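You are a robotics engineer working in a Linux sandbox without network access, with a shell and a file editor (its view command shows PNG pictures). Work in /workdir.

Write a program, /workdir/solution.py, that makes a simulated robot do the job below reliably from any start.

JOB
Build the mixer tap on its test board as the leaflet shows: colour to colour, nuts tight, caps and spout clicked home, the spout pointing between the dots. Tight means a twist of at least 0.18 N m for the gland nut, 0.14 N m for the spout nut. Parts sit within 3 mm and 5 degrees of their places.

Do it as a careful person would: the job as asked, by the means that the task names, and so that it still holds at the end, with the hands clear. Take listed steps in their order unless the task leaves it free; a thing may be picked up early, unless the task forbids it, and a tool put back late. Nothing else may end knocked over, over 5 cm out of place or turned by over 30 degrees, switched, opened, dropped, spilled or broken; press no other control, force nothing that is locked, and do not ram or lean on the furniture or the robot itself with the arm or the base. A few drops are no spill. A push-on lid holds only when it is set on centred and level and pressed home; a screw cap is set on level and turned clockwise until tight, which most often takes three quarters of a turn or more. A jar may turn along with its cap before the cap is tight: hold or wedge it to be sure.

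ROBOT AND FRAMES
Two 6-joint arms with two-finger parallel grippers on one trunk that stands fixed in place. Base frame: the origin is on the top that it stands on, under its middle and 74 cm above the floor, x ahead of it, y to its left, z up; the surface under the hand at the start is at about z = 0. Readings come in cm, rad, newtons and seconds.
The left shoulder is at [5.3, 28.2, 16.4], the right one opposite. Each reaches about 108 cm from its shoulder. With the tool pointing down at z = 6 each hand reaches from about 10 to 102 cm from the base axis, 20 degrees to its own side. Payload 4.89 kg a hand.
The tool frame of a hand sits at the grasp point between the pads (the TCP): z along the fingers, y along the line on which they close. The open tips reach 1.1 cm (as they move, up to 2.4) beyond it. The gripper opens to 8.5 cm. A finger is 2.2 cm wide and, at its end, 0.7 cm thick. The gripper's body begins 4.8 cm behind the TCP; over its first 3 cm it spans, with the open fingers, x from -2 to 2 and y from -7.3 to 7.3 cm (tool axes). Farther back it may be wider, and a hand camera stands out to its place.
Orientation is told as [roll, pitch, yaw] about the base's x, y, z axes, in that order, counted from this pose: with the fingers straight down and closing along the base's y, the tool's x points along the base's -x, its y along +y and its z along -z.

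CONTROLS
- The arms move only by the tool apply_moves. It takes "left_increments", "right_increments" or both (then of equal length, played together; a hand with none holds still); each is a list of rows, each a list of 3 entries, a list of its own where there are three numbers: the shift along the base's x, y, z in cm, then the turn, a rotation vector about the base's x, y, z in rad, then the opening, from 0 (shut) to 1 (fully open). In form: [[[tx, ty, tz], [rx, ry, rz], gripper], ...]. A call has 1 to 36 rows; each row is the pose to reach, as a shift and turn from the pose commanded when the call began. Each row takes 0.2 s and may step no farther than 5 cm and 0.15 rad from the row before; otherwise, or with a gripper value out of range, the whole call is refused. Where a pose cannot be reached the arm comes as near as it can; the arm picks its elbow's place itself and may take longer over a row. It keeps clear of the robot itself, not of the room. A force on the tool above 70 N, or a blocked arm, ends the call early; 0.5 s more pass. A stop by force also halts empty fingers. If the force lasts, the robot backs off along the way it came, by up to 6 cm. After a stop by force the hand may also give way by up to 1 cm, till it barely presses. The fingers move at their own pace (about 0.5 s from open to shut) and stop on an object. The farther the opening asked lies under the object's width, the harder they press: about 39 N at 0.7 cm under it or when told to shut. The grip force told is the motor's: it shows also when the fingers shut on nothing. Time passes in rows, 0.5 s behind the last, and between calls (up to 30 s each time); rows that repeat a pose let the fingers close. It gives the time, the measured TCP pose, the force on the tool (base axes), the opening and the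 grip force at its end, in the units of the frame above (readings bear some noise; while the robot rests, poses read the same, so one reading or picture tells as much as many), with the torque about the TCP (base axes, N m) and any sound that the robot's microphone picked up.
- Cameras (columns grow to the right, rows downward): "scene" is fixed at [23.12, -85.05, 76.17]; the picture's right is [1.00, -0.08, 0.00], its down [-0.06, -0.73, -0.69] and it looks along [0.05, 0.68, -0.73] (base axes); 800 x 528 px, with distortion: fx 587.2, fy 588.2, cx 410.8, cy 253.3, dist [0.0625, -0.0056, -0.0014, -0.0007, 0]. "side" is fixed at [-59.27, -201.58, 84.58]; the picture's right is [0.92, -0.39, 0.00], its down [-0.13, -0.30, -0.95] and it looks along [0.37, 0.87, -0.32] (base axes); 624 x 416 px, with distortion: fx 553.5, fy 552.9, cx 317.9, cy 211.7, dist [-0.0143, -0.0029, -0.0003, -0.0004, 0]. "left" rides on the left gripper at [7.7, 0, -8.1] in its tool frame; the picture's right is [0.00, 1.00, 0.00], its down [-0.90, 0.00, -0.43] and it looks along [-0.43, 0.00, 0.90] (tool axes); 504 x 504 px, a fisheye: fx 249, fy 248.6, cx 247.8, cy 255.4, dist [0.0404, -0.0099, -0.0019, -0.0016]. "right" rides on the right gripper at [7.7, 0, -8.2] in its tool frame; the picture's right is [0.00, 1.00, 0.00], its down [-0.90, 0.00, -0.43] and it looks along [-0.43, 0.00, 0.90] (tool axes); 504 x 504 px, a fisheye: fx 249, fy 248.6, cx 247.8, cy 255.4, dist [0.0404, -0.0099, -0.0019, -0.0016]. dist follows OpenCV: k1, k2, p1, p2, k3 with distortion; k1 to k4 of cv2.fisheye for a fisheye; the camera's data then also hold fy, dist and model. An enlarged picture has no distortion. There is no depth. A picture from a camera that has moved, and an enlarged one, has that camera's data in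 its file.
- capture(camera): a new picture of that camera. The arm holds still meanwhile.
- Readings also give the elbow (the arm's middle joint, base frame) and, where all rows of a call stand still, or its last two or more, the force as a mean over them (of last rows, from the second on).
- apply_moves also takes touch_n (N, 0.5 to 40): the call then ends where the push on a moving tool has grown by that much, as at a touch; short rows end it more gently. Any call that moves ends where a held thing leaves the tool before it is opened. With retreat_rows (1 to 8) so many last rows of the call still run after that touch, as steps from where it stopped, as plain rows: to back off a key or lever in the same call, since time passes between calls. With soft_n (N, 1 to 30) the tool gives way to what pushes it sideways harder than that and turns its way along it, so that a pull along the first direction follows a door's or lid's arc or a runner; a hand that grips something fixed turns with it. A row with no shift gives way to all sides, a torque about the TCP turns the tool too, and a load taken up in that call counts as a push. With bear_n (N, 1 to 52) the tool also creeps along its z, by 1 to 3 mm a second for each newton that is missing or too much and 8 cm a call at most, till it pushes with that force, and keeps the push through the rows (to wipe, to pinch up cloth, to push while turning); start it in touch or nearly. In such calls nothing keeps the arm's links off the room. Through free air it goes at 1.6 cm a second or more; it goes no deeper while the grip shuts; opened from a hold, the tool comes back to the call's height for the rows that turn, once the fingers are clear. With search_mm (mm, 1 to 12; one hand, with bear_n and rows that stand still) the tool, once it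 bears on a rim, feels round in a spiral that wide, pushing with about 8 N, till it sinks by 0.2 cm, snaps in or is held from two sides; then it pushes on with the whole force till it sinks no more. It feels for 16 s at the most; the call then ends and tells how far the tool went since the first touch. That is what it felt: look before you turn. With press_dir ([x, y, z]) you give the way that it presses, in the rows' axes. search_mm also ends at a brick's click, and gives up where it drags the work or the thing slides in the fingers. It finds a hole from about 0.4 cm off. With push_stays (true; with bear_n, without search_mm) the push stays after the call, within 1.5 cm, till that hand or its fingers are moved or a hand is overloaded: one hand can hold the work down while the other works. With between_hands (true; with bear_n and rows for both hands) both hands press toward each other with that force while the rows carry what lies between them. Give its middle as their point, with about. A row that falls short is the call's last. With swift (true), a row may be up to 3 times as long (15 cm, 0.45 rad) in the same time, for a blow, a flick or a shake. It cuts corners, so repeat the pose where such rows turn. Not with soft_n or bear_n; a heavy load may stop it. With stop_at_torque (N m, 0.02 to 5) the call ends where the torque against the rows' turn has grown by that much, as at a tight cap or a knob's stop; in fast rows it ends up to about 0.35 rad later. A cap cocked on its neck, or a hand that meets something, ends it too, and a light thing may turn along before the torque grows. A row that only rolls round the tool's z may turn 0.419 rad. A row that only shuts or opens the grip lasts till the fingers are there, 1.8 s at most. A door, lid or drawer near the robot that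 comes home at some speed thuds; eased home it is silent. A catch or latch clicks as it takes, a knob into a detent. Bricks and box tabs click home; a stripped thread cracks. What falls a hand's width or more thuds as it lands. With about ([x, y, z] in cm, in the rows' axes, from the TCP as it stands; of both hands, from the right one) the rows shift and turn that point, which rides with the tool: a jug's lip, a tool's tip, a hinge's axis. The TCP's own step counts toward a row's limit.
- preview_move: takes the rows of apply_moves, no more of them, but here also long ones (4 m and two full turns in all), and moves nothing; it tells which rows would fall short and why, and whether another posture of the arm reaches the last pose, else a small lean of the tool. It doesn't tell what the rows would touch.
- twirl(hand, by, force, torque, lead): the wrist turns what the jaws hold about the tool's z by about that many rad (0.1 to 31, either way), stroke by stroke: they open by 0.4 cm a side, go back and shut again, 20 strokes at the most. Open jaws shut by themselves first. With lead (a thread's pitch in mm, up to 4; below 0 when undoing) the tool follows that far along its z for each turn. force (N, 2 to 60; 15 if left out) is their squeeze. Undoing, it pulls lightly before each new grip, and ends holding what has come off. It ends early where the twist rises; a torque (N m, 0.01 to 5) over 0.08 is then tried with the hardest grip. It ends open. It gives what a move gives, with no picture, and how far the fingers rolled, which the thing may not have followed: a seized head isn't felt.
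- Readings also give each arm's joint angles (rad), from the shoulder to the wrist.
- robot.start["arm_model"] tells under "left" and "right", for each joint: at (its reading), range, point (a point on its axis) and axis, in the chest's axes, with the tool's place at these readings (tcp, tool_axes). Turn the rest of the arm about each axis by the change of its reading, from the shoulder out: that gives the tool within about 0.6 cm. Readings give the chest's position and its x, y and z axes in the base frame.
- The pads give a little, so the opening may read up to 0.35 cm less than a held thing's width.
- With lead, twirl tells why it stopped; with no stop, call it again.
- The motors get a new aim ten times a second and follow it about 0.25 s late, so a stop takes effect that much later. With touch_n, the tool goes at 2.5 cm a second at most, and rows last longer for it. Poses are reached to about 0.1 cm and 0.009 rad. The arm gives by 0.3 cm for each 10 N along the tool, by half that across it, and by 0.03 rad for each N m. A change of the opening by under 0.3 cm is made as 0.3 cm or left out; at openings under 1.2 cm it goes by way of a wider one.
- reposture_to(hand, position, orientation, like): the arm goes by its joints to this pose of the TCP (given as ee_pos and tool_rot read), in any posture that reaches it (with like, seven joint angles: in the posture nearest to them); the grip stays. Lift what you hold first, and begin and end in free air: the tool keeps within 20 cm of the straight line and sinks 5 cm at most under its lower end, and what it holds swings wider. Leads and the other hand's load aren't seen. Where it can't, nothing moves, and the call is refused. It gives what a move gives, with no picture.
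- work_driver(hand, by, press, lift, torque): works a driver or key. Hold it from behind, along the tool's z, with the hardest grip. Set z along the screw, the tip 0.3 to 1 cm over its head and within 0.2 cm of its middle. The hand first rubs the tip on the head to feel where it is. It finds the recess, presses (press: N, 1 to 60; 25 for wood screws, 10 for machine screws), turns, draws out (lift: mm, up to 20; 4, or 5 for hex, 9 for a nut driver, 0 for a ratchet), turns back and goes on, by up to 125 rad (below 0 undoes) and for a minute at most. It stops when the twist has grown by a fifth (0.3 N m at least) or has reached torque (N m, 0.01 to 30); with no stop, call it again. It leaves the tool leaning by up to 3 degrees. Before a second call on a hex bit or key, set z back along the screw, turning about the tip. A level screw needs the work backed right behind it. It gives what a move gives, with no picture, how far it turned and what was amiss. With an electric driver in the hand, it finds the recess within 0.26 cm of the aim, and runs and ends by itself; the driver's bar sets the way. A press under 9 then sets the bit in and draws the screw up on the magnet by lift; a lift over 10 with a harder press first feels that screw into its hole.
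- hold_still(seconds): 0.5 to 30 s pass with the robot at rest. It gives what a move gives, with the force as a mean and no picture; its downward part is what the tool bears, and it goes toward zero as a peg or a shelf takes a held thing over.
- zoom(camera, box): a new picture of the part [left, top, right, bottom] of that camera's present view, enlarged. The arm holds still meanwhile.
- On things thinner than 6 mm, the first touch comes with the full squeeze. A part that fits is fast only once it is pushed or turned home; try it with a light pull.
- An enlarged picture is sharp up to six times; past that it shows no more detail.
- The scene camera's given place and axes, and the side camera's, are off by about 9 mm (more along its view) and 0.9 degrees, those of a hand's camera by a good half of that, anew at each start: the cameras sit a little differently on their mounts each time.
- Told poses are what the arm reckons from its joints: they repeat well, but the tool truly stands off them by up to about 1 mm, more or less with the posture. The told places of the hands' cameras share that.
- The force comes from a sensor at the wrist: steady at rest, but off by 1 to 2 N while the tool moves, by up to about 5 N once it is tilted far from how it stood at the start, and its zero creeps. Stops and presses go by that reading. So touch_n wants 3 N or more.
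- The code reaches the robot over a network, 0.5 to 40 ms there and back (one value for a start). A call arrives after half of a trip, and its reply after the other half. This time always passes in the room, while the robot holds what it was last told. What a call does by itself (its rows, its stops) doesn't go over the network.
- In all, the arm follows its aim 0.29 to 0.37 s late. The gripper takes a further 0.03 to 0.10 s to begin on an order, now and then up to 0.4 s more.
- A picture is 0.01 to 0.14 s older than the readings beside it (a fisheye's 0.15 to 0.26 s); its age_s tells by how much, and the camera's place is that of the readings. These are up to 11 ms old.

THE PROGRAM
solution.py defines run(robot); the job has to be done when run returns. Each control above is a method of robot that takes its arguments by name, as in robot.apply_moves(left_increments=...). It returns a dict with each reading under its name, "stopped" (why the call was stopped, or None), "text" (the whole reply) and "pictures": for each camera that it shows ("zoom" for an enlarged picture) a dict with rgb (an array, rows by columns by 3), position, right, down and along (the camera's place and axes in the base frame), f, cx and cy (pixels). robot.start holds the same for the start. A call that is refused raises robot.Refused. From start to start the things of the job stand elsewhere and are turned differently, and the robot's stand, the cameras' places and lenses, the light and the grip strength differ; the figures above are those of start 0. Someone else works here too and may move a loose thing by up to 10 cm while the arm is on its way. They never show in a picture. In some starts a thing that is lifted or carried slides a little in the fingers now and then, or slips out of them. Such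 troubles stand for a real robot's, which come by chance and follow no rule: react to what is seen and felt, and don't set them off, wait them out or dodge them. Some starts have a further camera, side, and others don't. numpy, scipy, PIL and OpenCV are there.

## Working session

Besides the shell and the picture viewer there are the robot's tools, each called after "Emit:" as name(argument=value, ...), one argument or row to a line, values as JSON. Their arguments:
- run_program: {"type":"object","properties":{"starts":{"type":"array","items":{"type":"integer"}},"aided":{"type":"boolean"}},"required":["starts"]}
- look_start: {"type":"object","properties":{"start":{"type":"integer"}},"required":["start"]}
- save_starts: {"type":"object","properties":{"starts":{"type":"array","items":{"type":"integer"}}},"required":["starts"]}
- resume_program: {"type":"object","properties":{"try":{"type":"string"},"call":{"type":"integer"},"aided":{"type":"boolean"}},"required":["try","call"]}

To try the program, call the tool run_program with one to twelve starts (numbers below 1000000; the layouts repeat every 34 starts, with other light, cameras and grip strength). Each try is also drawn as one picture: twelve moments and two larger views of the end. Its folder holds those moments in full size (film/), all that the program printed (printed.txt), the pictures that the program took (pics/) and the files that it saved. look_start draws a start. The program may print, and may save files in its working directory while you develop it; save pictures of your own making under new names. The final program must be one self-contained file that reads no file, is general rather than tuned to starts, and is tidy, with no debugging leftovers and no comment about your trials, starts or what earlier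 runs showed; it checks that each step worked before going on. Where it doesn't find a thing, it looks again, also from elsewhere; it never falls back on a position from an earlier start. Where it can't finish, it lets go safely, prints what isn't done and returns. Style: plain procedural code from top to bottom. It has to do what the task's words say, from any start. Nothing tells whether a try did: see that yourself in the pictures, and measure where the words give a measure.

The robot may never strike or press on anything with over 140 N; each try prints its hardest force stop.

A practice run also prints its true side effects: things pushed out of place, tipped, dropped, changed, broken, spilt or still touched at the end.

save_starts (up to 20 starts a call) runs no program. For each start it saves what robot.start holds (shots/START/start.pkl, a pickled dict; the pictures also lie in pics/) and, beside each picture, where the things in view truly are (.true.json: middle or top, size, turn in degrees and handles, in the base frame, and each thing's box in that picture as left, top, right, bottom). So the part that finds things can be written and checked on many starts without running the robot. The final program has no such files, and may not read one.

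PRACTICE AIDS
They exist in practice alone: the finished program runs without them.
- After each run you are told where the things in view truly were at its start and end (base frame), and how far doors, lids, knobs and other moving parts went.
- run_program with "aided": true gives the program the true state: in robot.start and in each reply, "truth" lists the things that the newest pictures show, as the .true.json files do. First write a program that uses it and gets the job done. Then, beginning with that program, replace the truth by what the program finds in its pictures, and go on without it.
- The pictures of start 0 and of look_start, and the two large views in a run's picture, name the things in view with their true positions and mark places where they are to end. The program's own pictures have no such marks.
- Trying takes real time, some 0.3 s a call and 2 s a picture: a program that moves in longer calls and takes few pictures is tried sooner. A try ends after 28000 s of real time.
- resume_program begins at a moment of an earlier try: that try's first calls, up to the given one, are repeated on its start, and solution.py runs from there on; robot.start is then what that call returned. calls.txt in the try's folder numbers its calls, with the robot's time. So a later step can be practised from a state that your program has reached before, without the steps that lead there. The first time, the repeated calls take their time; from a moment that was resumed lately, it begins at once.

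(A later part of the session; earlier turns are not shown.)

```bash
cd /workdir; cat src/c_vision.py src/d_plan.py
```

```text
# ---------------------------------------------------------------- measuring in pictures

def camera(picture):
    return chain(picture["told"], S["fix"][picture["hand"]])


def project(picture, points):
    eye, axes = camera(picture)
    seen = (points - eye) @ axes
    return seen[..., :2] / np.maximum(seen[..., 2:], 1e-3) * picture["f"] + picture["centre"]


def sample(image, pixels):
    """The image's values at an array (m, n, 2) of pixel positions; zero outside it."""
    return cv2.remap(image, np.clip(pixels, -9, 9999).astype(np.float32), None, cv2.INTER_LINEAR)


def edge_field(image, blur):
    """Per pixel, the colour gradient squared: its two double-angle components and its size."""
    smooth = cv2.GaussianBlur(image.astype(np.float32), (0, 0), blur)
    gx, gy = (cv2.Sobel(smooth, -1, i, 1 - i, scale=blur / 8) for i in (1, 0))
    xx, yy, xy = (gx * gx).sum(2), (gy * gy).sum(2), (gx * gy).sum(2)
    return np.dstack([xx - yy, 2 * xy, xx + yy])


def edges_of(picture, blur):
    blur = round(2 * max(blur, 1.0)) / 2
    if blur not in picture["edges"]:
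        picture["edges"][blur] = edge_field(picture["rgb"], blur)
    return picture["edges"][blur]


def tip_reach(gap):
    """How far the finger tips stand beyond the TCP at this gap."""
    return 2.42 - 5.715 + np.sqrt(5.715 ** 2 - (gap / 2 - 0.64) ** 2)


def in_sight(picture, points):
    """Which points lie inside the picture and are not behind the gripper."""
    pixels = project(picture, points)
    free = ((pixels > 3) & (pixels < len(picture["rgb"]) - 4)).all(-1)
    eye = S["mount"][picture["hand"]][0]
    rays = (points - picture["tool"][0]) @ picture["tool"][1] - eye
    for face in (1.2, 0.0, -1.2):
        share = (face - eye[0]) / np.minimum(rays[..., 0], -1e-6)
        wide, deep = abs(eye[1] + share * rays[..., 1]), eye[2] + share * rays[..., 2]
        back = tip_reach(picture["gap"]) + 0.1 - deep
        thick = 1.7 + 1.5 * np.maximum(back - 3.5, 0)
        finger = (back > 0) & (wide > picture["gap"] / 2 - 0.08) & (wide < picture["gap"] / 2 + thick)
        free &= ~((share < 1) & (finger | (deep < -3)))
    return free


def outline(shape, pose, picture, spacing=0.12):
    """Points and directions of the shape's edges that this picture can show."""
    eye = chain(inverse(pose), camera(picture))[0]
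    points, tangents = [], []
    for piece in shape:
        origin, axes = piece["pose"]
        view = (eye - origin) @ axes
        for (r, z), (r2, z2) in zip(piece["profile"], np.roll(piece["profile"], -1, 0)):
            if r > 0 and piece["creases"]:
                angle = np.linspace(0, 2 * PI, int(2 * PI * r / spacing) + 4, endpoint=False)
                spoke = np.c_[np.cos(angle), np.sin(angle), 0 * angle]
                points.append((r * spoke + z * Z) @ axes.T + origin)
                tangents.append(np.cross(Z, spoke) @ axes.T)
            if z2 - z > 0.3 and r > 0:
                grazing = (r + (r2 - r) * (view[2] - z) / (z2 - z)) / (length(view[:2]) + 1e-9)
                for sign in (-1, 1) if abs(grazing) < 1 else ():
                    spoke = turn(Z * (heading(view) + sign * np.arccos(grazing)))[:, 0]
                    line = np.linspace(r * spoke + z * Z, r2 * spoke + z2 * Z, int((z2 - z) / spacing) + 3)
                    points.append(line[1:-1] @ axes.T + origin)
                    tangents.append(unit(line[2:] - line[:-2]) @ axes.T)
    points, tangents = np.vstack(points), np.vstack(tangents)
    steps = np.cumsum(np.linspace(0.06, 0.25, 44))
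    rays = points[:, None] + unit(eye - points)[:, None] * steps[:, None]
    visible = in_sight(picture, points @ pose[1].T + pose[0])
    for piece in shape:
        local = (rays[visible] - piece["pose"][0]) @ piece["pose"][1]
        rows, columns = piece["inside"].shape
        row = np.clip(local[..., 2] * 50 + 2.5, 0, rows - 1).astype(int)
        column = np.minimum(np.hypot(local[..., 0], local[..., 1]) * 50 + 0.5, columns - 1).astype(int)
        visible[visible] = ~piece["inside"][row, column].any(1)
    return points[visible], tangents[visible]


def drawn(picture, pose, points, tangents):
    """Where an outline falls in the picture, and its normals there."""
    pixels = project(picture, points @ pose[1].T + pose[0])
    along = unit(project(picture, (points + 0.01 * tangents) @ pose[1].T + pose[0]) - pixels)
    return pixels, along[:, ::-1] * [1, -1]


def across(field, normals):
    """The part of the sampled edge field that lies across the outline, less the part along it."""
    nx, ny = normals.T
    return field[..., 0] * (nx * nx - ny * ny) + field[..., 1] * 2 * nx * ny


def slide_match(shape, pose, picture, reach, plane=(X, Y)):
    """Slides the shape in a plane to where its outline fits best. Gives that pose and the fit, 0 to 1."""
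    scale = picture["f"] / length(pose[0] - camera(picture)[0])
    while True:
        step = max(reach / 14, 1 / scale)
        points, tangents = outline(shape, pose, picture)
        if len(points) < 20:
            return pose, 0.0
        normals = drawn(picture, pose, points, tangents)[1]
        grid = np.arange(-np.ceil(reach / step), np.ceil(reach / step) + 1) * step
        shifts = (grid[:, None, None] * plane[0] + grid[:, None] * plane[1]).reshape(-1, 3)
        pixels = project(picture, points @ pose[1].T + pose[0] + shifts[:, None])
        field = sample(edges_of(picture, 0.45 * step * scale), pixels)
        fits = (across(field, normals) / (field[..., 2] + 12)).mean(1)
        pose = shifted(pose, shifts[fits.argmax()])
        if step * scale < 1.6:
            return pose, float(fits.max())
        reach = 2.5 * step


def spin_match(shape, pose, picture):
    """Turns the shape about the upright through its origin to where its outline fits best."""
    yaws = np.arange(-PI / 12, PI / 12, 0.015)
    trials = []
    for sector in np.arange(12) * PI / 6:
        points, tangents = outline(shape, (pose[0], turn(sector * Z) @ pose[1]), picture, 0.25)
        for axes in turn((sector + yaws)[:, None] * Z) @ pose[1] if len(points) else ():
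            pixels, normals = drawn(picture, (pose[0], axes), points, tangents)
            field = sample(edges_of(picture, 1.5), pixels[None])
            trials.append(((across(field, normals) / (field[..., 2] + 12) - 0.15).sum(), axes))
    return pose[0], max(trials, key=lambda trial: trial[0], default=pose)[1]


def nearest_edges(field, pixels, normals, window):
    """For each outline pixel, the offset along its normal to the edge beside it, and that edge's weight."""
    offsets = np.arange(-window - 0.5, window + 0.6, 0.5)
    strip = sample(field, pixels + offsets[:, None, None] * normals)
    strength = cv2.GaussianBlur(np.sqrt(np.maximum(across(strip, normals), 0)), (1, 5), 0)
    low, mid, high = strength[:-2], strength[1:-1], strength[2:]
    peaks = mid * ((mid >= low) & (mid > high))
    best = (peaks / (1 + (offsets[1:-1, None] / window * 1.5) ** 2)).argmax(0), np.arange(len(pixels))
    fraction = (high - low)[best] / np.maximum(2 * (2 * mid - low - high)[best], 1e-6)
    return offsets[1:-1][best[0]] + 0.5 * np.clip(fraction, -1, 1), peaks[best] ** 2 / (peaks[best] ** 2 + 30)


def refine(shape, pose, pictures, shifts=(X, Y), turns=(), windows=(5, 3, 2)):
    """Fits the shape's outline to the pictures' edges, free along and about the given directions."""
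    freedoms = np.array([np.r_[v, 0, 0, 0] for v in shifts] + [np.r_[0, 0, 0, v] for v in turns])
    fields = [edges_of(picture, 1.0) for picture in pictures]
    for window in windows:
        outlines = [outline(shape, pose, picture, 0.08) for picture in pictures]
        if min(len(points) for points, _ in outlines) < 20:
            return pose, 0.0
        for _ in range(4):
            slopes, errors, weights = [], [], []
            for picture, field, (points, tangents) in zip(pictures, fields, outlines):
                pixels, normals = drawn(picture, pose, points, tangents)
                error, weight = nearest_edges(field, pixels, normals, window)
                arms = points @ pose[1].T
                moves = freedoms[:, None, :3] + np.cross(freedoms[:, None, 3:], arms)
                slopes.append(((project(picture, pose[0] + arms + 1e-4 * moves) - pixels) * normals).sum(2).T * 1e4)
                errors.append(error)
                weights.append(weight / (1 + (2 * error / window) ** 2))
            slope, error, weight = np.vstack(slopes), np.concatenate(errors), np.concatenate(weights)
            normal = (slope.T * weight) @ slope + 100 * np.eye(len(freedoms))
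            change = np.linalg.solve(normal, slope.T @ (weight * error)) @ freedoms
            pose = pose[0] + change[:3], turn(change[3:]) @ pose[1]
    return pose, float(min(weight.mean() for weight in weights))


# ---------------------------------------------------------------- arms, obstacles and paths

UPPER_ARM, FOREARM, WRIST_AHEAD, WRIST_INWARD, TOOL_LENGTH = 42.5, 39.2, 10.0, 13.4, 24.2


def shoulder(hand):
    return np.array([6.0, 42.0 * SIDE[hand], 16.4])


def polar(hand, pose):
    """A tool pose as (wrist radius, azimuth of the arm, wrist height, pitch, roll, yaw) in the arm's plane."""
    wrist = pose[0] - TOOL_LENGTH * pose[1][:, 2] - shoulder(hand)
    radius = max(length(wrist[:2]), WRIST_INWARD)
    azimuth = wrap(heading(wrist) + SIDE[hand] * np.arcsin(WRIST_INWARD / radius))
    angles = Rotation.from_matrix(turn(-azimuth * Z) @ pose[1] @ DOWN).as_euler("YXZ")
    return np.r_[radius, azimuth, wrist[2], angles]


def arm_points(hand, path):
    """For rows of polar coordinates: elbow, forearm end, wrist, TCP, tool axes, inward direction, reachability."""
    radius, azimuth, height, pitch, _, yaw = path.T[:, :, None]
    ahead = np.cos(azimuth) * X + np.sin(azimuth) * Y
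    inward = SIDE[hand] * np.cross(ahead, Z)
    out = np.sqrt(radius ** 2 - WRIST_INWARD ** 2)
    wrist = shoulder(hand) + out * ahead + WRIST_INWARD * inward + height * Z
    out, height = out - WRIST_AHEAD * np.cos(pitch), height + WRIST_AHEAD * np.sin(pitch)
    bend = np.arccos(np.clip((out ** 2 + height ** 2 - UPPER_ARM ** 2 - FOREARM ** 2) / (2 * UPPER_ARM * FOREARM), -1, 1))
    lift = np.arctan2(out, height) - np.arctan2(FOREARM * np.sin(bend), UPPER_ARM + FOREARM * np.cos(bend))
    elbow = shoulder(hand) + UPPER_ARM * (np.sin(lift) * ahead + np.cos(lift) * Z)
    axes = turn(azimuth * Z) @ Rotation.from_euler("YXZ", path[:, 3:]).as_matrix() @ DOWN
    within = (bend > 0.3) & (bend < 2.82) & (abs(azimuth) < 2.93) & (abs(yaw) < 3.02) & (radius > 21.3)
    return elbow, shoulder(hand) + out * ahead + height * Z, wrist, wrist + TOOL_LENGTH * axes[:, :, 2], axes, inward, within


def gripper_balls(gap):
    """Balls (x, y, z, radius) that cover fingers, gripper, camera and wrist, in the tool frame."""
    side, tip = gap / 2, tip_reach(gap)
    half = [(x, side + 0.35, tip - 0.38, 0.38) for x in (-0.75, 0, 0.75)]
    half += [(x, side + 0.68, tip - back, 0.68) for x in (-0.5, 0.5) for back in (1.2, 2.2, 3.2)]
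    half += [(0, side + 1.9, tip - 4.9, 1.5), (0, 3.7 + 0.58 * side, -4.6 - 0.45 * side, 1.7),
             (0, 4.7 + 0.2 * side, -6.3 - 0.56 * side, 1.9), (7.9, 1.0, -9.7, 2.5)]
    middle = [(0, 0, -7.5, 2.7), (-3.8, 0, -9.7, 2.6)] + [(0, 0, z, 4.4) for z in (-11, -15, -19, -23, -26.5)]
    return np.vstack([half, np.array(half) * [1, -1, 1, 1], middle])


def arm_balls(hand, path, gap):
    """Balls that cover the upper arm, the forearm and the hand with its load, for each row of the path."""
    elbow, end, wrist, tcp, axes, inward, _ = arm_points(hand, path)
    root = shoulder(hand) + 0 * elbow

    def link(start, stop, radius, count):
        centres = np.linspace(start, stop, count, axis=1)
        return np.dstack([centres, np.full(centres.shape[:2], radius)])

    rim = [4.2 * (np.cos(angle) * Z + np.sin(angle) * np.cross(Z, inward)) for angle in np.arange(5) * PI / 5]
    upper = np.hstack([link(root + 7 * inward, root + 14 * inward, 7.2, 3),
                       *(link(root + 18 * inward - spoke, root + 18 * inward + spoke, 3.1, 2) for spoke in rim),
                       link(root + 13.8 * inward, elbow + 13.8 * inward, 5.6, 10),
                       link(elbow + inward, elbow + 15 * inward, 7.0, 3)])
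    fore = np.hstack([link(elbow + 0.7 * inward, end + 0.7 * inward, np.linspace(5.6, 7.3, 10), 10),
                      link(end - 1.5 * inward, end + WRIST_INWARD * inward, 5.2, 4),
                      link(1.2 * (end + WRIST_INWARD * inward) - 0.2 * wrist, wrist, 4.7, 3)])
    local = np.vstack([gripper_balls(gap), S["load"][hand]])
    tool = np.dstack([tcp[:, None] + local[:, :3] @ axes.transpose(0, 2, 1), np.tile(local[:, 3], (len(path), 1))])
    return upper, fore, tool


def solid(centre, half=(0, 0, 0), axes=EYE, rim=0.0, ball=0.0):
    """An obstacle: a box, grown by rim about its z axis (a cylinder) and by ball all round."""
    return np.r_[centre, half, rim, ball, np.ravel(axes)]


def solids_of(shape, pose):
    """Two cylinders for each piece of the shape: its widest part and what stands on that."""
    solids = []
    for piece in shape:
        radii, heights = piece["profile"].T
        waist = heights[radii > 0.7 * radii.max()].max()
        origin, axes = chain(pose, piece["pose"])
        for low, high in ((heights.min(), waist), (waist, heights.max())):
            if high > low:
                radius = radii[heights > low].max()
                solids.append(solid(origin + axes[:, 2] * (low + high) / 2, (0, 0, (high - low) / 2), axes, radius))
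    return solids


def balls_of(cylinders):
    """Balls that fill the cylinders: a row for a slim one, a ring for a flat one."""
    balls = []
    for cylinder in cylinders:
        half, rim = cylinder[5:7]
        places = ([turn(k * PI / 4 * Z)[:, 0] * (rim - half) for k in range(8)] if half < 0.9 * rim
                  else np.linspace((rim - half) * Z, (half - rim) * Z, int(half / rim) + 2))
        balls += [np.r_[cylinder[:3] + cylinder[8:].reshape(3, 3) @ place, min(half, rim)] for place in places]
    return np.array(balls)


def gaps(balls, solids):
    """The free distance from each ball to the nearest solid."""
    solids = np.array(solids)
    flat = balls.reshape(-1, 4)
    bound = length(solids[:, 3:6]) + solids[:, 6] + solids[:, 7]
    i, j = np.nonzero(cdist(flat[:, :3], solids[:, :3]) - flat[:, 3:] - bound < 4)
    beyond = np.maximum(abs(np.einsum("nk,nkl->nl", flat[i, :3] - solids[j, :3], solids[j, 8:].reshape(-1, 3, 3)))
                        - solids[j, 3:6], 0)
    apart = np.hypot(np.maximum(length(beyond[:, :2]) - solids[j, 6], 0), beyond[:, 2]) - solids[j, 7] - flat[i, 3]
    nearest = np.full(len(flat), 4.0)
    np.minimum.at(nearest, i, apart)
    return nearest.reshape(balls.shape[:-1])


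def obstacles(hand, but=(), parking=None):
    """Everything this hand has to keep clear of, but for the given things; the other hand where it is, or parked."""
    other = OTHER[hand]
    solids = [solid(shoulder(h) * [1, 1, 0] + z * Z, (0, 0, z), rim=rim, ball=ball)
              for h in SIDE for z, rim, ball in ((1.9, 5.3, 4.6), (10.0, 2.5, 5.3))]
    solids += [solid((0, 0, 4), (0, 0, 4), rim=5.5), solid((-2, 0, 10), (8, 0, 0), ball=3.5),
               solid((-7, 0, 42), (0, 0, 33), turn(-0.25 * Y), ball=3.5)]
    balls = np.hstack(arm_balls(other, polar(other, parking or S["aim"][other])[None], S["gap"][other]))[0]
    solids += [solid(ball[:3], ball=ball[3] + 0.3) for ball in balls]
    for thing in S["things"] + S["missed"]:
        if not any(thing is spared for spared in but) and thing is not S["held"][hand]:
            solids += solids_of(thing["shape"], thing["pose"])
    return solids + S["fixtures"]


def without_base(hand, solids):
    solids = np.array(solids)
    return solids[length(solids[:, :2] - shoulder(hand)[:2]) > 1]


def clearance(hand, path, gap, solids):
    """The least free distance around the arm for each row of the path; below zero where it can't be taken."""
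    upper, fore, tool = arm_balls(hand, path, gap)
    moving = np.hstack([fore, tool])
    free = np.minimum(gaps(moving, solids).min(1), gaps(upper, without_base(hand, solids)).min(1))
    own = np.array([(cdist(a[:, :3], b[:, :3]) - a[:, 3:] - b[:, 3]).min() for a, b in zip(tool, upper)])
    moving = moving[:, :moving.shape[1] - len(S["load"][hand])]
    table = np.where(moving[..., 3] > 1, moving[..., 2] - moving[..., 3], 4).min(1)
    return np.where(arm_points(hand, path)[-1][:, 0], np.min([free, own - 1.0, table], 0), -9.0)


def pose_clearance(hand, poses, gap, solids):
    return clearance(hand, np.array([polar(hand, pose) for pose in poses]), gap, solids)


def through(waypoints, step):
    """Rows of polar coordinates through the waypoints, about step cm apart at the hand; half that on the way down."""
    rows = []
    for start, stop in zip(waypoints, waypoints[1:]):
        change = abs(stop - start)
        way = length(change[:3] * [1.45, max(start[0], stop[0]) * 1.3, 1 + (stop[2] < start[2])])
        way += TOOL_LENGTH * length(change[3:5])
        spin = abs(stop[1] + stop[5] - start[1] - start[5]) + length(change[3:5]) + change[1] * length(stop[3:5] + start[3:5])
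        count = int(np.ceil(max(way, 32 * spin) / step - 1e-4))
        rows += list(np.linspace(start, stop, count + 1)[1:])
    return np.array(rows or waypoints[-1:])


def can_swing(hand, start, goal, solids):
    """Whether the shoulder's housing, which sticks out sideways, has room to swing from one pose to the other.
    It wants more room on the way from the front than on the way back, so that it can always return."""
    path = np.linspace(polar(hand, start), polar(hand, goal), 100)
    free = gaps(arm_balls(hand, path, 0)[0][:, :13], without_base(hand, solids)).min(1)
    wanted = np.where(np.gradient(abs(path[:, 1])) > 0, 0.4, 0.25)
    return (free > np.minimum(free[0] - 0.1, wanted)).all()


def way_out(hand, pose, gap, solids):
    """The polar coordinates of the pose and of a place near it from which the hand is free to rise."""
    room = pose_clearance(hand, [pose], gap, solids)[0]
    for shift in [np.zeros(3), -8 * pose[1][:, 2], *circle(4, 1)[::3], *circle(9, 2)[::3]]:
        way = [polar(hand, shifted(pose, step)) for step in (0, shift, shift + 14 * Z)]
        free = clearance(hand, through(way, 1.5), gap, solids)
        if free.min() > min(room - 0.1, 0.5) and free[-1] > 0.4:
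            return way[:2]
    return way[:1]


def climb(point, height):
    """The polar waypoints up to this height of the wrist; a stretched arm has to draw in on the way."""
    ahead, over = WRIST_AHEAD * np.cos(point[3]), WRIST_AHEAD * np.sin(point[3])
    reach = np.sqrt((UPPER_ARM + FOREARM - 2) ** 2 - (height + over) ** 2) + ahead - 2
    if point[0] < reach or height < point[2] + 12:
        return [np.r_[point[:2], height, point[3:]]]
    return [np.r_[point[:2], point[2] + 12, point[3:]], np.r_[reach, point[1], height, point[3:]]]


def routes(hand, start, goal, gap, solids):
    """Yields the polar waypoints of clear ways between two poses (out, up, across, down, in), the shortest first.
    A load stays low for as long as it can, so that it hasn't far to fall."""
    solids = solids + [solid(-5 * Z, (300, 300, 5.6))]
    if pose_clearance(hand, [goal], gap, solids)[0] < 0 or not can_swing(hand, start, goal, solids):
        return
    out, back = (way_out(hand, pose, gap, solids) for pose in (start, goal))
    ways = [[out[0], back[0]]] if length(goal[0] - start[0]) < 8 else []
    for radius in (None, 38, 55, 27):
        for rise in (0, 2, 4, 7, 11, 16, 22, 30):
            height = min(max(out[-1][2], back[-1][2]) + rise, 56)
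            up, down = (climb(end, height) for end in (out[-1], back[-1]))
            detour = [np.r_[radius, point[1:]] for point in (up[-1], down[-1])] if radius else []
            ways.append([*out, *up, *detour, *down[::-1], *back[::-1]])

    def clear(way, wanted=0.2):
        free = clearance(hand, np.vstack([way[0], through(way, 2.0)]), gap, solids)
        ramp = 0.2 * wanted * np.maximum(np.arange(len(free)) - 1, 0) - 0.1
        return (free >= np.minimum(np.minimum(free[0] + ramp, free[-1] + ramp[::-1]), wanted)).all()

    for wanted in (1.0, 0.2):
        for way in ways:
            if clear(way, wanted):
                lower = lowered(way, len(out)) if S["held"][hand] and len(way) > 2 else ()
                yield from islice((one for one in lower if clear(one, 1.0)), 1)
                yield way
    stops = stops_between(out[-1], back[-1])
    stops = stops[clearance(hand, stops, gap, solids) > 1][:40]
    firsts, lasts = ([stop for stop in stops if clear([*end, stop])] for end in (out, back))
    ways = sorted(([*out, *pair, *back[::-1]] for pair in product(firsts, lasts)), key=lambda way: len(through(way, 5)))
    yield from filter(clear, ways[:40])


def lowered(way, top):
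    """Yields the way with its first climb, which ends at waypoint top, put off till later."""
    for share in (0.9, 0.75, 0.6, 0.45, 0.3):
        for height in way[top - 1][2] + np.array([1.5, 5.0]):
            later = way[top] + share * (way[top + 1] - way[top])
            if height < later[2]:
                yield [*way[:top], *(np.r_[point[:2], height, point[3:]] for point in (way[top], later)),
                       later, *way[top + 1:]]


def stops_between(start, goal):
    """Polar waypoints strewn between two others, for where no plain way is clear."""
    shares = np.random.default_rng(0).random((120, 6))
    stops = start + np.clip(2 * shares - 0.5, 0, 1) * (goal - start)
    stops[:, 0], stops[:, 2] = 25 + 55 * shares[:, 0], 10 + 46 * shares[:, 2]
    return stops
```

```bash
cd /workdir; cat src/e_move.py src/f_find.py src/f_survey.py
```

```text
# ---------------------------------------------------------------- moving and looking

SETTLE = 6  # rows at rest before the wrist stands still enough for a picture
PARKINGS = (2.4, 2.88, 2.0, 1.6, 1.2, 0.8, 0.4)  # the angles by which an idle arm may be swung outward


def act(control, **arguments):
    reply = getattr(S["robot"], control)(**arguments)
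    if "left_ee_pos" in reply:
        S["reading"] = reply
    S["heard"] += reply.get("heard") or ""
    S["slipped"] |= "left the tool" in (reply.get("stopped") or "")
    return reply


def told_pose(hand):
    axes = Rotation.from_euler("xyz", S["reading"][hand + "_tool_rot"]).as_matrix() @ DOWN
    return np.array(S["reading"][hand + "_ee_pos"], float), axes


def told_camera(shot):
    axes = Rotation.from_matrix(np.transpose([shot["right"], shot["down"], shot["along"]])).as_matrix()
    return np.array(shot["position"], float), axes


def force(hand):
    return np.array(S["reading"][hand + "_ft_force"], float)


def finger_gap(hand):
    return S["reading"][hand + "_finger_gap"]


def rows_for(hand, poses):
    place, axes = S["aim"][hand]
    rows, before = [], np.zeros(3)
    for goal, goal_axes in poses:
        spin = rotvec(goal_axes @ axes.T)
        before = min((spin + laps * 2 * PI * unit(spin) for laps in (0, -1, 1)), key=lambda v: length(v - before))
        rows.append([(goal - place).tolist(), before.tolist(), float(np.clip(S["jaws"][hand] / 8.5, 0, 1))])
    return {hand + "_increments": rows}


def follow(hand, poses, settle=2, **options):
    """Takes the tool through the poses, one a row, and lets it settle. Tells whether it came through unhindered."""
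    for first in range(0, len(poses), 22):
        part = poses[first:first + 22] + poses[-1:] * (settle if first + 22 >= len(poses) else 0)
        reply = act("apply_moves", **rows_for(hand, part), **options)
        if reply["stopped"] and "row's line" in reply["stopped"]:
            line = unit(part[-1][0] - S["aim"][hand][0])
            S["aim"][hand] = shifted(part[-1], line * ((told_pose(hand)[0] - part[-1][0]) @ line))
            return False
        if reply["stopped"] or any("out of reach" in key for key in reply):
            S["aim"][hand] = told_pose(hand)
            return False
        S["aim"][hand] = part[-1]
    if settle >= SETTLE:
        S["aim"][hand] = blend(S["aim"][hand], told_pose(hand), 0.25)
    return True


def straight(hand, goal, step=3.0, **options):
    start = S["aim"][hand]
    count = int(max(length(goal[0] - start[0]) / step, length(rotvec(goal[1] @ start[1].T)) / 0.13)) + 1
    return follow(hand, [blend(start, goal, (row + 1) / count) for row in range(count)], **options)


def rise(hand, height, step=3.0, **options):
    return straight(hand, shifted(S["aim"][hand], height * Z), step, **options)


def push(hand, stop, limit):
    """Pushes down step by step, giving way sideways, till something snaps, the push reaches the limit or the TCP is
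    well under the height stop. Eases off again and gives how far over that height it ended."""
    rest, snaps = force(hand), S["heard"].count("snap")
    for _ in range(40):
        give = np.clip(0.012 * (force(hand) - rest), -0.1, 0.1) * [1, 1, 0]
        moved = straight(hand, shifted(S["aim"][hand], give - 0.25 * Z), 0.13, settle=0)
        height = told_pose(hand)[0][2]
        if not moved or (force(hand) - rest)[2] > limit or height < stop - 0.3 or S["heard"].count("snap") > snaps:
            break
    rise(hand, max(height - S["aim"][hand][0][2] - 0.05, 0), 0.3)
    return told_pose(hand)[0][2] - stop


def set_jaws(hand, gap):
    S["jaws"][hand] = gap
    follow(hand, [S["aim"][hand]] * 2)
    S["gap"][hand] = finger_gap(hand)
    if length(told_pose(hand)[0] - S["aim"][hand][0]) > 0.15:
        S["aim"][hand] = told_pose(hand)


def way_to(hand, goal, *onward):
    """The poses of a clear way to the goal that the arm can follow, and go on from to the onward poses; or None."""
    for waypoints in islice(routes(hand, S["aim"][hand], goal, S["gap"][hand], obstacles(hand)), 12):
        poses = list(zip(*arm_points(hand, through(waypoints, 3.6))[3:5]))
        some = poses[::-(len(poses) // 28 + 1)][::-1]
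        shortfall = act("preview_move", **rows_for(hand, some + list(onward))).get(hand + " hand would fall short")
        if not shortfall:
            return poses
        row = min(int(re.search(r"\d+", shortfall)[0]), len(some))
        if length(some[row - 1][0] - goal[0]) < 6:
            break
    return None


def travel(hand, goal, *onward):
    """Takes the hand to a pose by a clear way, if it can go on to the onward poses. Tells whether it got there."""
    poses = way_to(hand, goal, *onward)
    return poses is not None and follow(hand, poses, SETTLE)


def look(hand, point, half):
    """An enlarged picture from the hand's camera that shows half cm around the point."""
    eye, axes = chain(S["aim"][hand], S["mount"][hand])
    lens = S["lens"][hand]
    centre = (point - eye) @ axes
    right = unit(np.cross(Y, centre))
    down = unit(np.cross(centre, right))
    rays = unit(centre + half * np.array([right, -right, down, -down]))
    angle = np.arccos(rays[:, 2:])
    angle = angle * (1 + lens["dist"][0] * angle ** 2 + lens["dist"][1] * angle ** 4)
    pixels = unit(rays[:, :2]) * angle * lens["f"] + [lens["cx"], lens["cy"]]
    size = np.clip(np.ptp(pixels, axis=0).max() / 2, 42, 200)
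    middle = np.clip(pixels.mean(0), size, 504 - size)
    box = np.r_[middle - size, middle + size].round().astype(int).tolist()
    shot = act("zoom", camera=hand, box=box)["pictures"]["zoom"]
    return {"rgb": np.asarray(shot["rgb"]), "f": shot["f"], "centre": np.array([shot["cx"], shot["cy"]]),
            "hand": hand, "told": told_camera(shot), "tool": told_pose(hand), "gap": S["gap"][hand],
            "at": np.array(point), "half": half, "edges": {}}


def upright(yaw):
    return turn(yaw * Z) @ DOWN


def uprights_at(hand, point):
    """Axes with the fingers straight down for work at this point: as the hand is turned now, and some easy ones."""
    now = heading(S["aim"][hand][1][:, 1]) - PI / 2
    return [upright(yaw) for yaw in (now, *(polar(hand, (point, DOWN))[1] + np.array([0, 1.5, -1.5, 2.8, -2.8])))]


def eye_at(hand, eye, axes):
    """The tool pose with these axes that puts the hand's camera at the given place."""
    return eye - axes @ S["mount"][hand][0], axes


def swung_to(hand, radius, azimuth):
    """The pose high over the table with the arm swung outward by this angle."""
    tcp, axes = arm_points(hand, np.array([[radius, azimuth * SIDE[hand], 45.8, 0, 0, 0]]))[3:5]
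    return tcp[0], axes[0]


def parkings(hand):
    """Yields the poses out of the way that this hand can get to, the handiest first."""
    for azimuth in PARKINGS:
        pose = swung_to(hand, 40, azimuth)
        if next(routes(hand, S["aim"][hand], pose, S["gap"][hand], obstacles(hand)), None):
            yield pose


def park(hand, poses=None):
    """Takes the hand to the first of the poses that it can get to. Tells whether there was one."""
    return any(length(pose[0] - S["aim"][hand][0]) < 1 or travel(hand, pose) for pose in poses or parkings(hand))


def look_down_on(hand, point, half, axes):
    """A picture from straight over the point, or from as near that as the hand can go, with the tool turned much
    like these axes if it can be. None if the hand can't get near."""
    stances = [upright(heading(-axes[:, 0])), axes] + uprights_at(hand, point)
    for asides in (((0, 0), (3, 0)), ((2, 5), (2, -5), (8, 6), (8, -6), (14, 0))):
        for stance, aside, height in product(stances, asides, (13.2, 16, 20, 26)):
            eye = point + max(height, 2 * half) * Z + upright(heading(-stance[:, 0])) @ np.r_[aside, 0]
            pose = eye_at(hand, eye, stance)
            if (unit(point - eye) @ stance @ S["mount"][hand][1][:, 2] > 0.64
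                    and pose_clearance(hand, [pose], S["gap"][hand], obstacles(hand))[0] > 0.5 and travel(hand, pose)):
                return look(hand, point, half)
    return None


def views_of(hand, point, half, count):
    """Up to so many pictures of the point: one from above, the others aslant from different sides."""
    above = look_down_on(hand, point, half, uprights_at(hand, point)[0])
    pictures, start = [above] if above else [], S["aim"][hand]
    steps = circle(max(6.5, half), 0)[[2, 18, 10, 22, 6, 14, 0, 4, 8, 12, 16, 20]] @ start[1].T
    for step in np.vstack([steps + Z, 1.3 * steps + 8 * Z]):
        if not 0 < len(pictures) < count:
            break
        pose = shifted(start, step)
        if min(length((picture["tool"][0] - pose[0])[:2]) for picture in pictures) > 6 and travel(hand, pose):
            picture = look(hand, point, half)
            if in_sight(picture, point + circle(0.4 * half, 0)).mean() > 0.7:
                pictures.append(picture)
    return pictures


# ---------------------------------------------------------------- finding things

# the circles (radius, height) by which each standing thing is first noticed from above
RINGS = {
    "board": [(1.2, 5.0), (0.5, 6.4)], "stand": [(2.6, 3.3)],
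    "wall rose": [(2.8, 0.9), (1.8, 1.5), (1.3, 1.5)], "union seal": [(1.2, 0.8), (0.77, 0.8)],
    "mixer body": [(1.9, 5.3), (1.56, 6.2), (1.3, 6.2)], "cartridge": [(1.1, 3.0), (0.7, 4.4)],
    "gland nut": [(1.87, 1.5), (0.82, 1.5)], "spout bush": [(1.18, 3.1), (0.98, 3.1)],
    "spout ring": [(1.57, 0.8), (1.27, 0.8)], "spout nut": [(1.97, 2.0), (1.0, 2.0)],
    "valve cover": [(2.3, 0.9), (1.3, 2.0), (0.77, 2.0)], "cross lever": [(1.08, 1.8), (0.52, 1.8)],
    "index cap": [(0.95, 0.9)],
}
# the colours that each thing may show on circles (radius, height); the first is taken as its own
SWATCHES = {
    "board": [(0.95, 5.0, "brass"), (3.0, BOARD_TOP, "grey")], "stand": [(2.0, 3.3, "grey")],
    "wall rose": [(1.55, 1.5, "grey black")], "union seal": [(1.0, 0.8, "black")],
    "mixer body": [(1.42, 6.2, "brass wood")], "cartridge": [(1.0, 2.6, "red blue"), (0.2, 6.8, "brass wood")],
    "gland nut": [(1.35, 1.45, "brass")], "spout bush": [(1.08, 3.1, "brass")],
    "spout ring": [(1.41, 0.7, "green")], "spout nut": [(1.5, 2.0, "grey black")],
    "valve cover": [(1.03, 2.0, "grey black")], "cross lever": [(0.8, 1.8, "grey black")],
    "index cap": [(0.7, 1.1, "red blue"), (0.25, 1.1, "red blue")],
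}
# red less green and green less blue, as shares of the brightness
HUES = {"red": (0.56, 0.1), "blue": (-0.12, -0.28), "green": (-0.48, 0.42), "brass": (0.18, 0.4),
        "wood": (0.15, 0.25), "grey": (0.02, 0.05)}
GRAIN = 1 / 12  # cm for each pixel of a view from above


def colours_at(picture, pose, points):
    """The names of the colours that the picture shows at these points of a thing."""
    shades = sample(picture["rgb"], project(picture, points @ pose[1].T + pose[0])[None])[0].astype(float)
    hues = -np.diff(shades) / (shades.max(1, keepdims=True) + 10)
    names = np.array(list(HUES))[cdist(hues, list(HUES.values())).argmin(1)]
    dark = shades.max(1) < 0.5 * np.median(picture["rgb"][::8, ::8].max(2))
    return np.where((names == "grey") & dark, "black", names).tolist()


def colour_at(picture, pose, points):
    names = colours_at(picture, pose, points)
    return max(names, key=names.count)


def band_votes(picture, pose):
    """Above zero where the mixer body shows its blue band along its x axis and its red one against it."""
    eye, votes = chain(inverse(pose), camera(picture))[0], 0
    for end in (1, -1):
        band = np.vstack([circle(1.92, z) for z in (2.4, 2.6, 2.8)])
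        facing = (band * [1, 1, 0]) @ (eye - end * SPAN * X) > 1.92 ** 2
        names = np.array(colours_at(picture, pose, band + end * SPAN * X))[facing]
        votes += end * (sum(names == "blue") - sum(names == "red"))
    return votes


def ring_map(field, radius):
    """How well a circle of this radius fits about each pixel of an edge field."""
    reach = int(radius / GRAIN) + 3
    y, x = np.mgrid[-reach:reach + 1, -reach:reach + 1]
    band = np.exp(-(np.hypot(x, y) - radius / GRAIN) ** 2)
    waves = np.cos(2 * np.arctan2(y, x)), np.sin(2 * np.arctan2(y, x))
    return sum(cv2.filter2D(field[..., i] / (field[..., 2] + 20), -1, band * waves[i] / band.sum()) for i in (0, 1))


def candidates(picture, kinds):
    """Yields (kind, place) wherever the picture shows the circles of one of these kinds."""
    size = int(2.3 * picture["half"] / GRAIN)
    corner = picture["at"][:2] - size * GRAIN / 2
    square = np.float32([(0, 0), (size, 0), (size, size), (0, size)])
    fields = {}
    for height in {z for kind in kinds for _, z in RINGS[kind]}:
        pixels = project(picture, np.c_[corner + square * GRAIN, np.full(4, height)])
        view = cv2.warpPerspective(picture["rgb"], cv2.getPerspectiveTransform(np.float32(pixels), square),
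                                   (size, size), borderMode=cv2.BORDER_REPLICATE)
        fields[height] = edge_field(view, 0.8)
    for kind in kinds:
        fits = np.mean([ring_map(fields[z], radius) for radius, z in RINGS[kind]], 0)
        peaks = np.argwhere((fits == cv2.dilate(fits, np.ones((25, 25)))) & (fits > 0.33))
        for row, column in sorted(peaks, key=lambda peak: -fits[tuple(peak)])[:12]:
            yield kind, np.r_[corner + GRAIN * np.array([column, row]), 0]


def sightings(picture, kinds):
    """The things of these kinds that the picture seems to show."""
    found = []
    for kind, place in candidates(picture, kinds):
        shape, pose = SHAPES[kind], (place, EYE)
        swatches = SWATCHES[kind] + [(RINGS[kind][0][0] + 1.5, 0, "wood brass")] * (kind != "board")
        colours = [colour_at(picture, pose, circle(radius, z)) for radius, z, _ in swatches]
        if (in_sight(picture, place + circle(*RINGS[kind][0])).mean() < 0.8
                or any(colour not in allowed for colour, (_, _, allowed) in zip(colours, swatches))):
            continue
        if len(shape) > 1:
            pose = refine(shape, spin_match(shape, pose, picture), [picture], turns=(Z,))[0]
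        pose, fit = slide_match(shape, pose, picture, 0.3)
        if kind == "mixer body" and band_votes(picture, pose) < 0:
            pose = chain(pose, HALF_TURN)
        if fit > 0.55:
            found.append({"kind": kind, "shape": shape, "pose": pose, "colour": colours[0], "fit": fit,
                          "eye": camera(picture)[0], "proof": (fit - 0.4) * len(outline(shape, pose, picture)[0]) ** 0.5})
    return found


def hidden(eye, point, solids):
    """Whether the line of sight through the point down to the table meets one of the solids."""
    line = np.linspace(eye + (point - eye) * eye[2] / (eye[2] - point[2]), eye, 150)
    return bool(solids) and gaps(np.c_[line, np.full(len(line), 0.5)], solids).min() < 0


def add_things(found):
    """Adds the sightings, the surest first, that nothing already known accounts for."""
    for thing in sorted(found, key=lambda thing: -thing["proof"]):
        solids = S["fixtures"] + [one for known in S["things"] for one in solids_of(known["shape"], known["pose"])]
        if not hidden(thing["eye"], thing["pose"][0] + RINGS[thing["kind"]][0][1] * Z, solids):
            S["things"].append(thing)


# ---------------------------------------------------------------- surveying the table

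STANDPOINTS = [(34, 1.27), (44, 0.17), (55, -0.51), (62, -1.09)]  # radius and azimuth of the arm
MORE_STANDPOINTS = [(28, 2.3), (50, 1.0), (58, 0.4), (28, 0.5), (60, -0.1), (32, -0.6), (74, -0.8), (48, -1.2)]


def begin(robot):
    S.update(robot=robot, reading=robot.start, heard="", slipped=False)
    S.update(things=[], missed=[], fixtures=[], board=None, leaflet=None)
    S.update({key: {} for key in ("aim", "mount", "fix", "lens", "gap", "jaws", "load", "held")})
    for hand in SIDE:
        shot = robot.start["pictures"][hand]
        S["aim"][hand] = told_pose(hand)
        S["mount"][hand] = chain(inverse(told_pose(hand)), told_camera(shot))
        S["fix"][hand] = np.zeros(3), EYE
        S["lens"][hand] = {key: shot[key] for key in ("f", "cx", "cy", "dist")}
        S["gap"][hand] = S["jaws"][hand] = finger_gap(hand)
        S["load"][hand], S["held"][hand] = np.zeros((0, 4)), None


def known(kind):
    return [thing for thing in S["things"] if thing["kind"] == kind]


def forget(thing):
    S["things"] = [other for other in S["things"] if other is not thing]


def spout_on(picture, foot, reach):
    """The spout, if the picture shows it standing within reach of this foot; else None."""
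    shape = SHAPES["spout"]
    poses = [spin_match(shape, (foot + shift, EYE), picture) for shift in [0, *circle(0.7 * reach, 0)[::6]]]
    pose, fit = max((slide_match(shape, pose, picture, reach) for pose in poses), key=lambda match: match[1])
    return {"kind": "spout", "shape": shape, "pose": pose, "colour": None, "fit": fit} if fit > 0.35 else None


def find_spout(hand, pictures):
    """Looks for the spout on each thing in the pictures that seems to be its stand, and then once more from its
    side, as from above the grain of the table can pass for it. Notes both and gives the spout, or None."""
    stands = [stand for picture in pictures for stand in sightings(picture, ["stand"])]
    feet = [stand["pose"][0] + STAND_FLOOR * Z for stand in stands]
    spouts = [spout_on(look(hand, foot + 12 * Z, 15), foot, 0.8) for foot in feet]
    for stand, foot, spout in zip(stands, feet, spouts):
        if spout:
            S["things"].append(spout)
            eyes = sorted((foot + spout["pose"][1] @ [5, y, 45] for y in (14, -14)), key=length)
            if (any(travel(hand, eye_at(hand, eye, S["aim"][hand][1])) for eye in eyes)
                    and spout_on(look(hand, foot + 12 * Z, 15), foot, 0.8)):
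                S["things"] = [thing for thing in S["things"] if thing["kind"] != "stand"] + [stand]
                return spout
            forget(spout)
    return None


def scan(hand):
    """Four pictures of the table round the point under the hand's camera."""
    eye = chain(S["aim"][hand], S["mount"][hand])[0]
    pictures = [look(hand, np.r_[eye[:2], 1] + S["aim"][hand][1] @ [x, y, 0], 14) for x in (-11, 11) for y in (-12, 12)]
    if not known("spout"):
        find_spout(hand, pictures)
    return pictures


def note_parts(pictures):
    add_things([thing for picture in pictures for thing in sightings(picture, list(RINGS)[2:])])


def calibrate(hand, union):
    """Finds how the hand's camera sits on its mount, from views of a union on all sides. Tells whether it did."""
    azimuth = polar(hand, (union[0], DOWN))[1]
    mark, pictures = union[0] + 3.9 * Z, []
    for yaw, offset in [(-2.2, (0, 0, -15)), (-2.2, (7.8, 0, -14)), (-0.75, (4, 5, -15)), (-0.75, (0, 0, -27)),
                        (0.75, (7.8, 0, -23)), (0.75, (4, -5, -15)), (2.2, (0, 0, -15)), (2.2, (7.8, 0, -14))]:
        axes = upright(azimuth + yaw)
        if travel(hand, eye_at(hand, mark + axes @ offset, axes)):
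            pictures.append(look(hand, mark, 3.8))

    def misses(guess, views):
        S["fix"][hand] = guess[:3], turn(guess[3:6])
        return np.r_[np.ravel([project(picture, np.r_[guess[6:], mark[2]]) - pixel for picture, pixel in views]),
                     guess[:3] / 2, guess[3:6] * 10]

    guess = np.r_[np.zeros(6), mark[:2]]
    for reach, heights in ((3.0, np.arange(-2.4, 2.5, 0.8)), (0.5, (-0.4, 0, 0.4)), (0.3, (0,))):
        views = []
        for picture in pictures:
            pose, fit = max((slide_match(SHAPES["union"], (np.r_[guess[6:], BOARD_TOP + z], EYE), picture, reach)
                             for z in heights), key=lambda match: match[1])
            if fit > 0.35:
                views.append((picture, project(picture, refine(SHAPES["union"], pose, [picture])[0][0] + 3.9 * Z)))
        if len(views) < 5:
            return False
        guess = least_squares(misses, guess, loss="soft_l1", args=(views,)).x
        spread = misses(guess, views).std()
    mounts = [chain(inverse(picture["tool"]), camera(picture)) for picture in pictures]
    S["mount"][hand] = np.mean([mount[0] for mount in mounts], 0), mounts[0][1]
    return spread < 3


def find_board(hand, rough):
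    """Measures the board from above. Its frame has the middle of the tap as origin and the dots toward -x."""
    middle = chain(rough, (-SPAN * Y, EYE))[0]
    picture = look_down_on(hand, middle + 3 * Z, 12, upright(polar(hand, (middle, DOWN))[1]))
    if picture is None:
        return
    pose = refine(SHAPES["board"], slide_match(SHAPES["board"], rough, picture, 2.0)[0], [picture], turns=(Z,))[0]
    dots = [colour_at(picture, pose, circle(0.5, 0) + dot) for dot in DOTS]
    red = (dots[0] == "red") + (dots[1] == "blue") - (dots[0] == "blue") - (dots[1] == "red")
    if red and slide_match(SHAPES["board"], pose, picture, 0.1)[1] > 0.45:
        S["board"], S["red side"] = chain(pose, (-SPAN * Y, EYE)), np.sign(red)
        S["fixtures"] += [solid(on_board(-0.5, 0, half[2])[0], half, pose[1])
                          for half in ((5.5, 12.5, BOARD_TOP / 2), (1.2, 14.8, 0.3))] + solids_of(SHAPES["board"][:2], pose)


def on_board(x, y, z, yaw=0.0):
    return chain(S["board"], (np.array([x, y, z]), turn(yaw * Z)))


def find_leaflet(hand):
    """Measures the leaflet that stands behind the board. It and all the room behind it are kept clear of."""
    for x, y, z in ((20, 0, 54), (14, 10 * SIDE[hand], 50), (10, 18 * SIDE[hand], 46)):
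        eye = on_board(x, y, z)[0]
        if not travel(hand, eye_at(hand, eye, upright(-SIDE[hand] * 0.3))):
            continue
        picture = look(hand, on_board(30, 0, 14)[0], 36)
        trials = [slide_match(SHAPES["leaflet"], on_board(24, side, 0, yaw), picture, 6)
                  for side in (-6, 6) for yaw in np.arange(-0.21, 0.22, 0.03)]
        pose = refine(SHAPES["leaflet"], max(trials, key=lambda trial: trial[1])[0], [picture], turns=(Z,))[0]
        if slide_match(SHAPES["leaflet"], pose, picture, 0.2)[1] > 0.4:
            S["leaflet"] = pose
            S["fixtures"] += [solid(pose[0] + pose[1] @ [7.4, 0, 13.3], (0.7, 21.5, 15.5), pose[1] @ turn(0.49 * Y)),
                              solid(pose[0] + 70 * X, (50, 200, 200))]
            return


def survey():
    """Finds the board, the leaflet and the parts, and calibrates both hands' cameras. Tells whether that worked.
    The hands stay high till the tall spout is found."""
    for hand in SIDE:
        rise(hand, 38 - S["aim"][hand][0][2])
        set_jaws(hand, 4)
    for hand in SIDE:
        travel(hand, swung_to(hand, 38, polar(hand, S["aim"][hand])[1] * SIDE[hand]))
    for hand in SIDE:
        if not known("spout"):
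            scan(hand)
    pictures, boards = {hand: [] for hand in SIDE}, {hand: [] for hand in SIDE}
    for standpoints, hand in product((STANDPOINTS, MORE_STANDPOINTS), SIDE):
        if standpoints is STANDPOINTS or not (boards[hand] and known("spout")):
            park(OTHER[hand])
            for standpoint in standpoints:
                pictures[hand] += scan(hand) if travel(hand, swung_to(hand, *standpoint)) else []
            boards[hand] = [board for picture in pictures[hand] for board in sightings(picture, ["board"])]
    if not (known("spout") and any(boards.values())):
        return False
    for hand in ("right", "left"):
        park(OTHER[hand])
        rough = max(boards[hand] or boards[OTHER[hand]], key=lambda board: board["proof"])["pose"]
        if not any(calibrate(hand, chain(rough, (np.array([0, y, BOARD_TOP]), EYE))) for y in (0, -2 * SPAN)):
            return False
        if not S["board"]:
            find_board(hand, rough)
        if S["board"] and not S["leaflet"]:
            find_leaflet(hand)
    note_parts(pictures["left"] + pictures["right"])
    return bool(S["leaflet"])


def loose(kind, colour=None):
    return [thing for thing in known(kind) if not thing.get("fitted") and colour in (None, thing["colour"])]
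```

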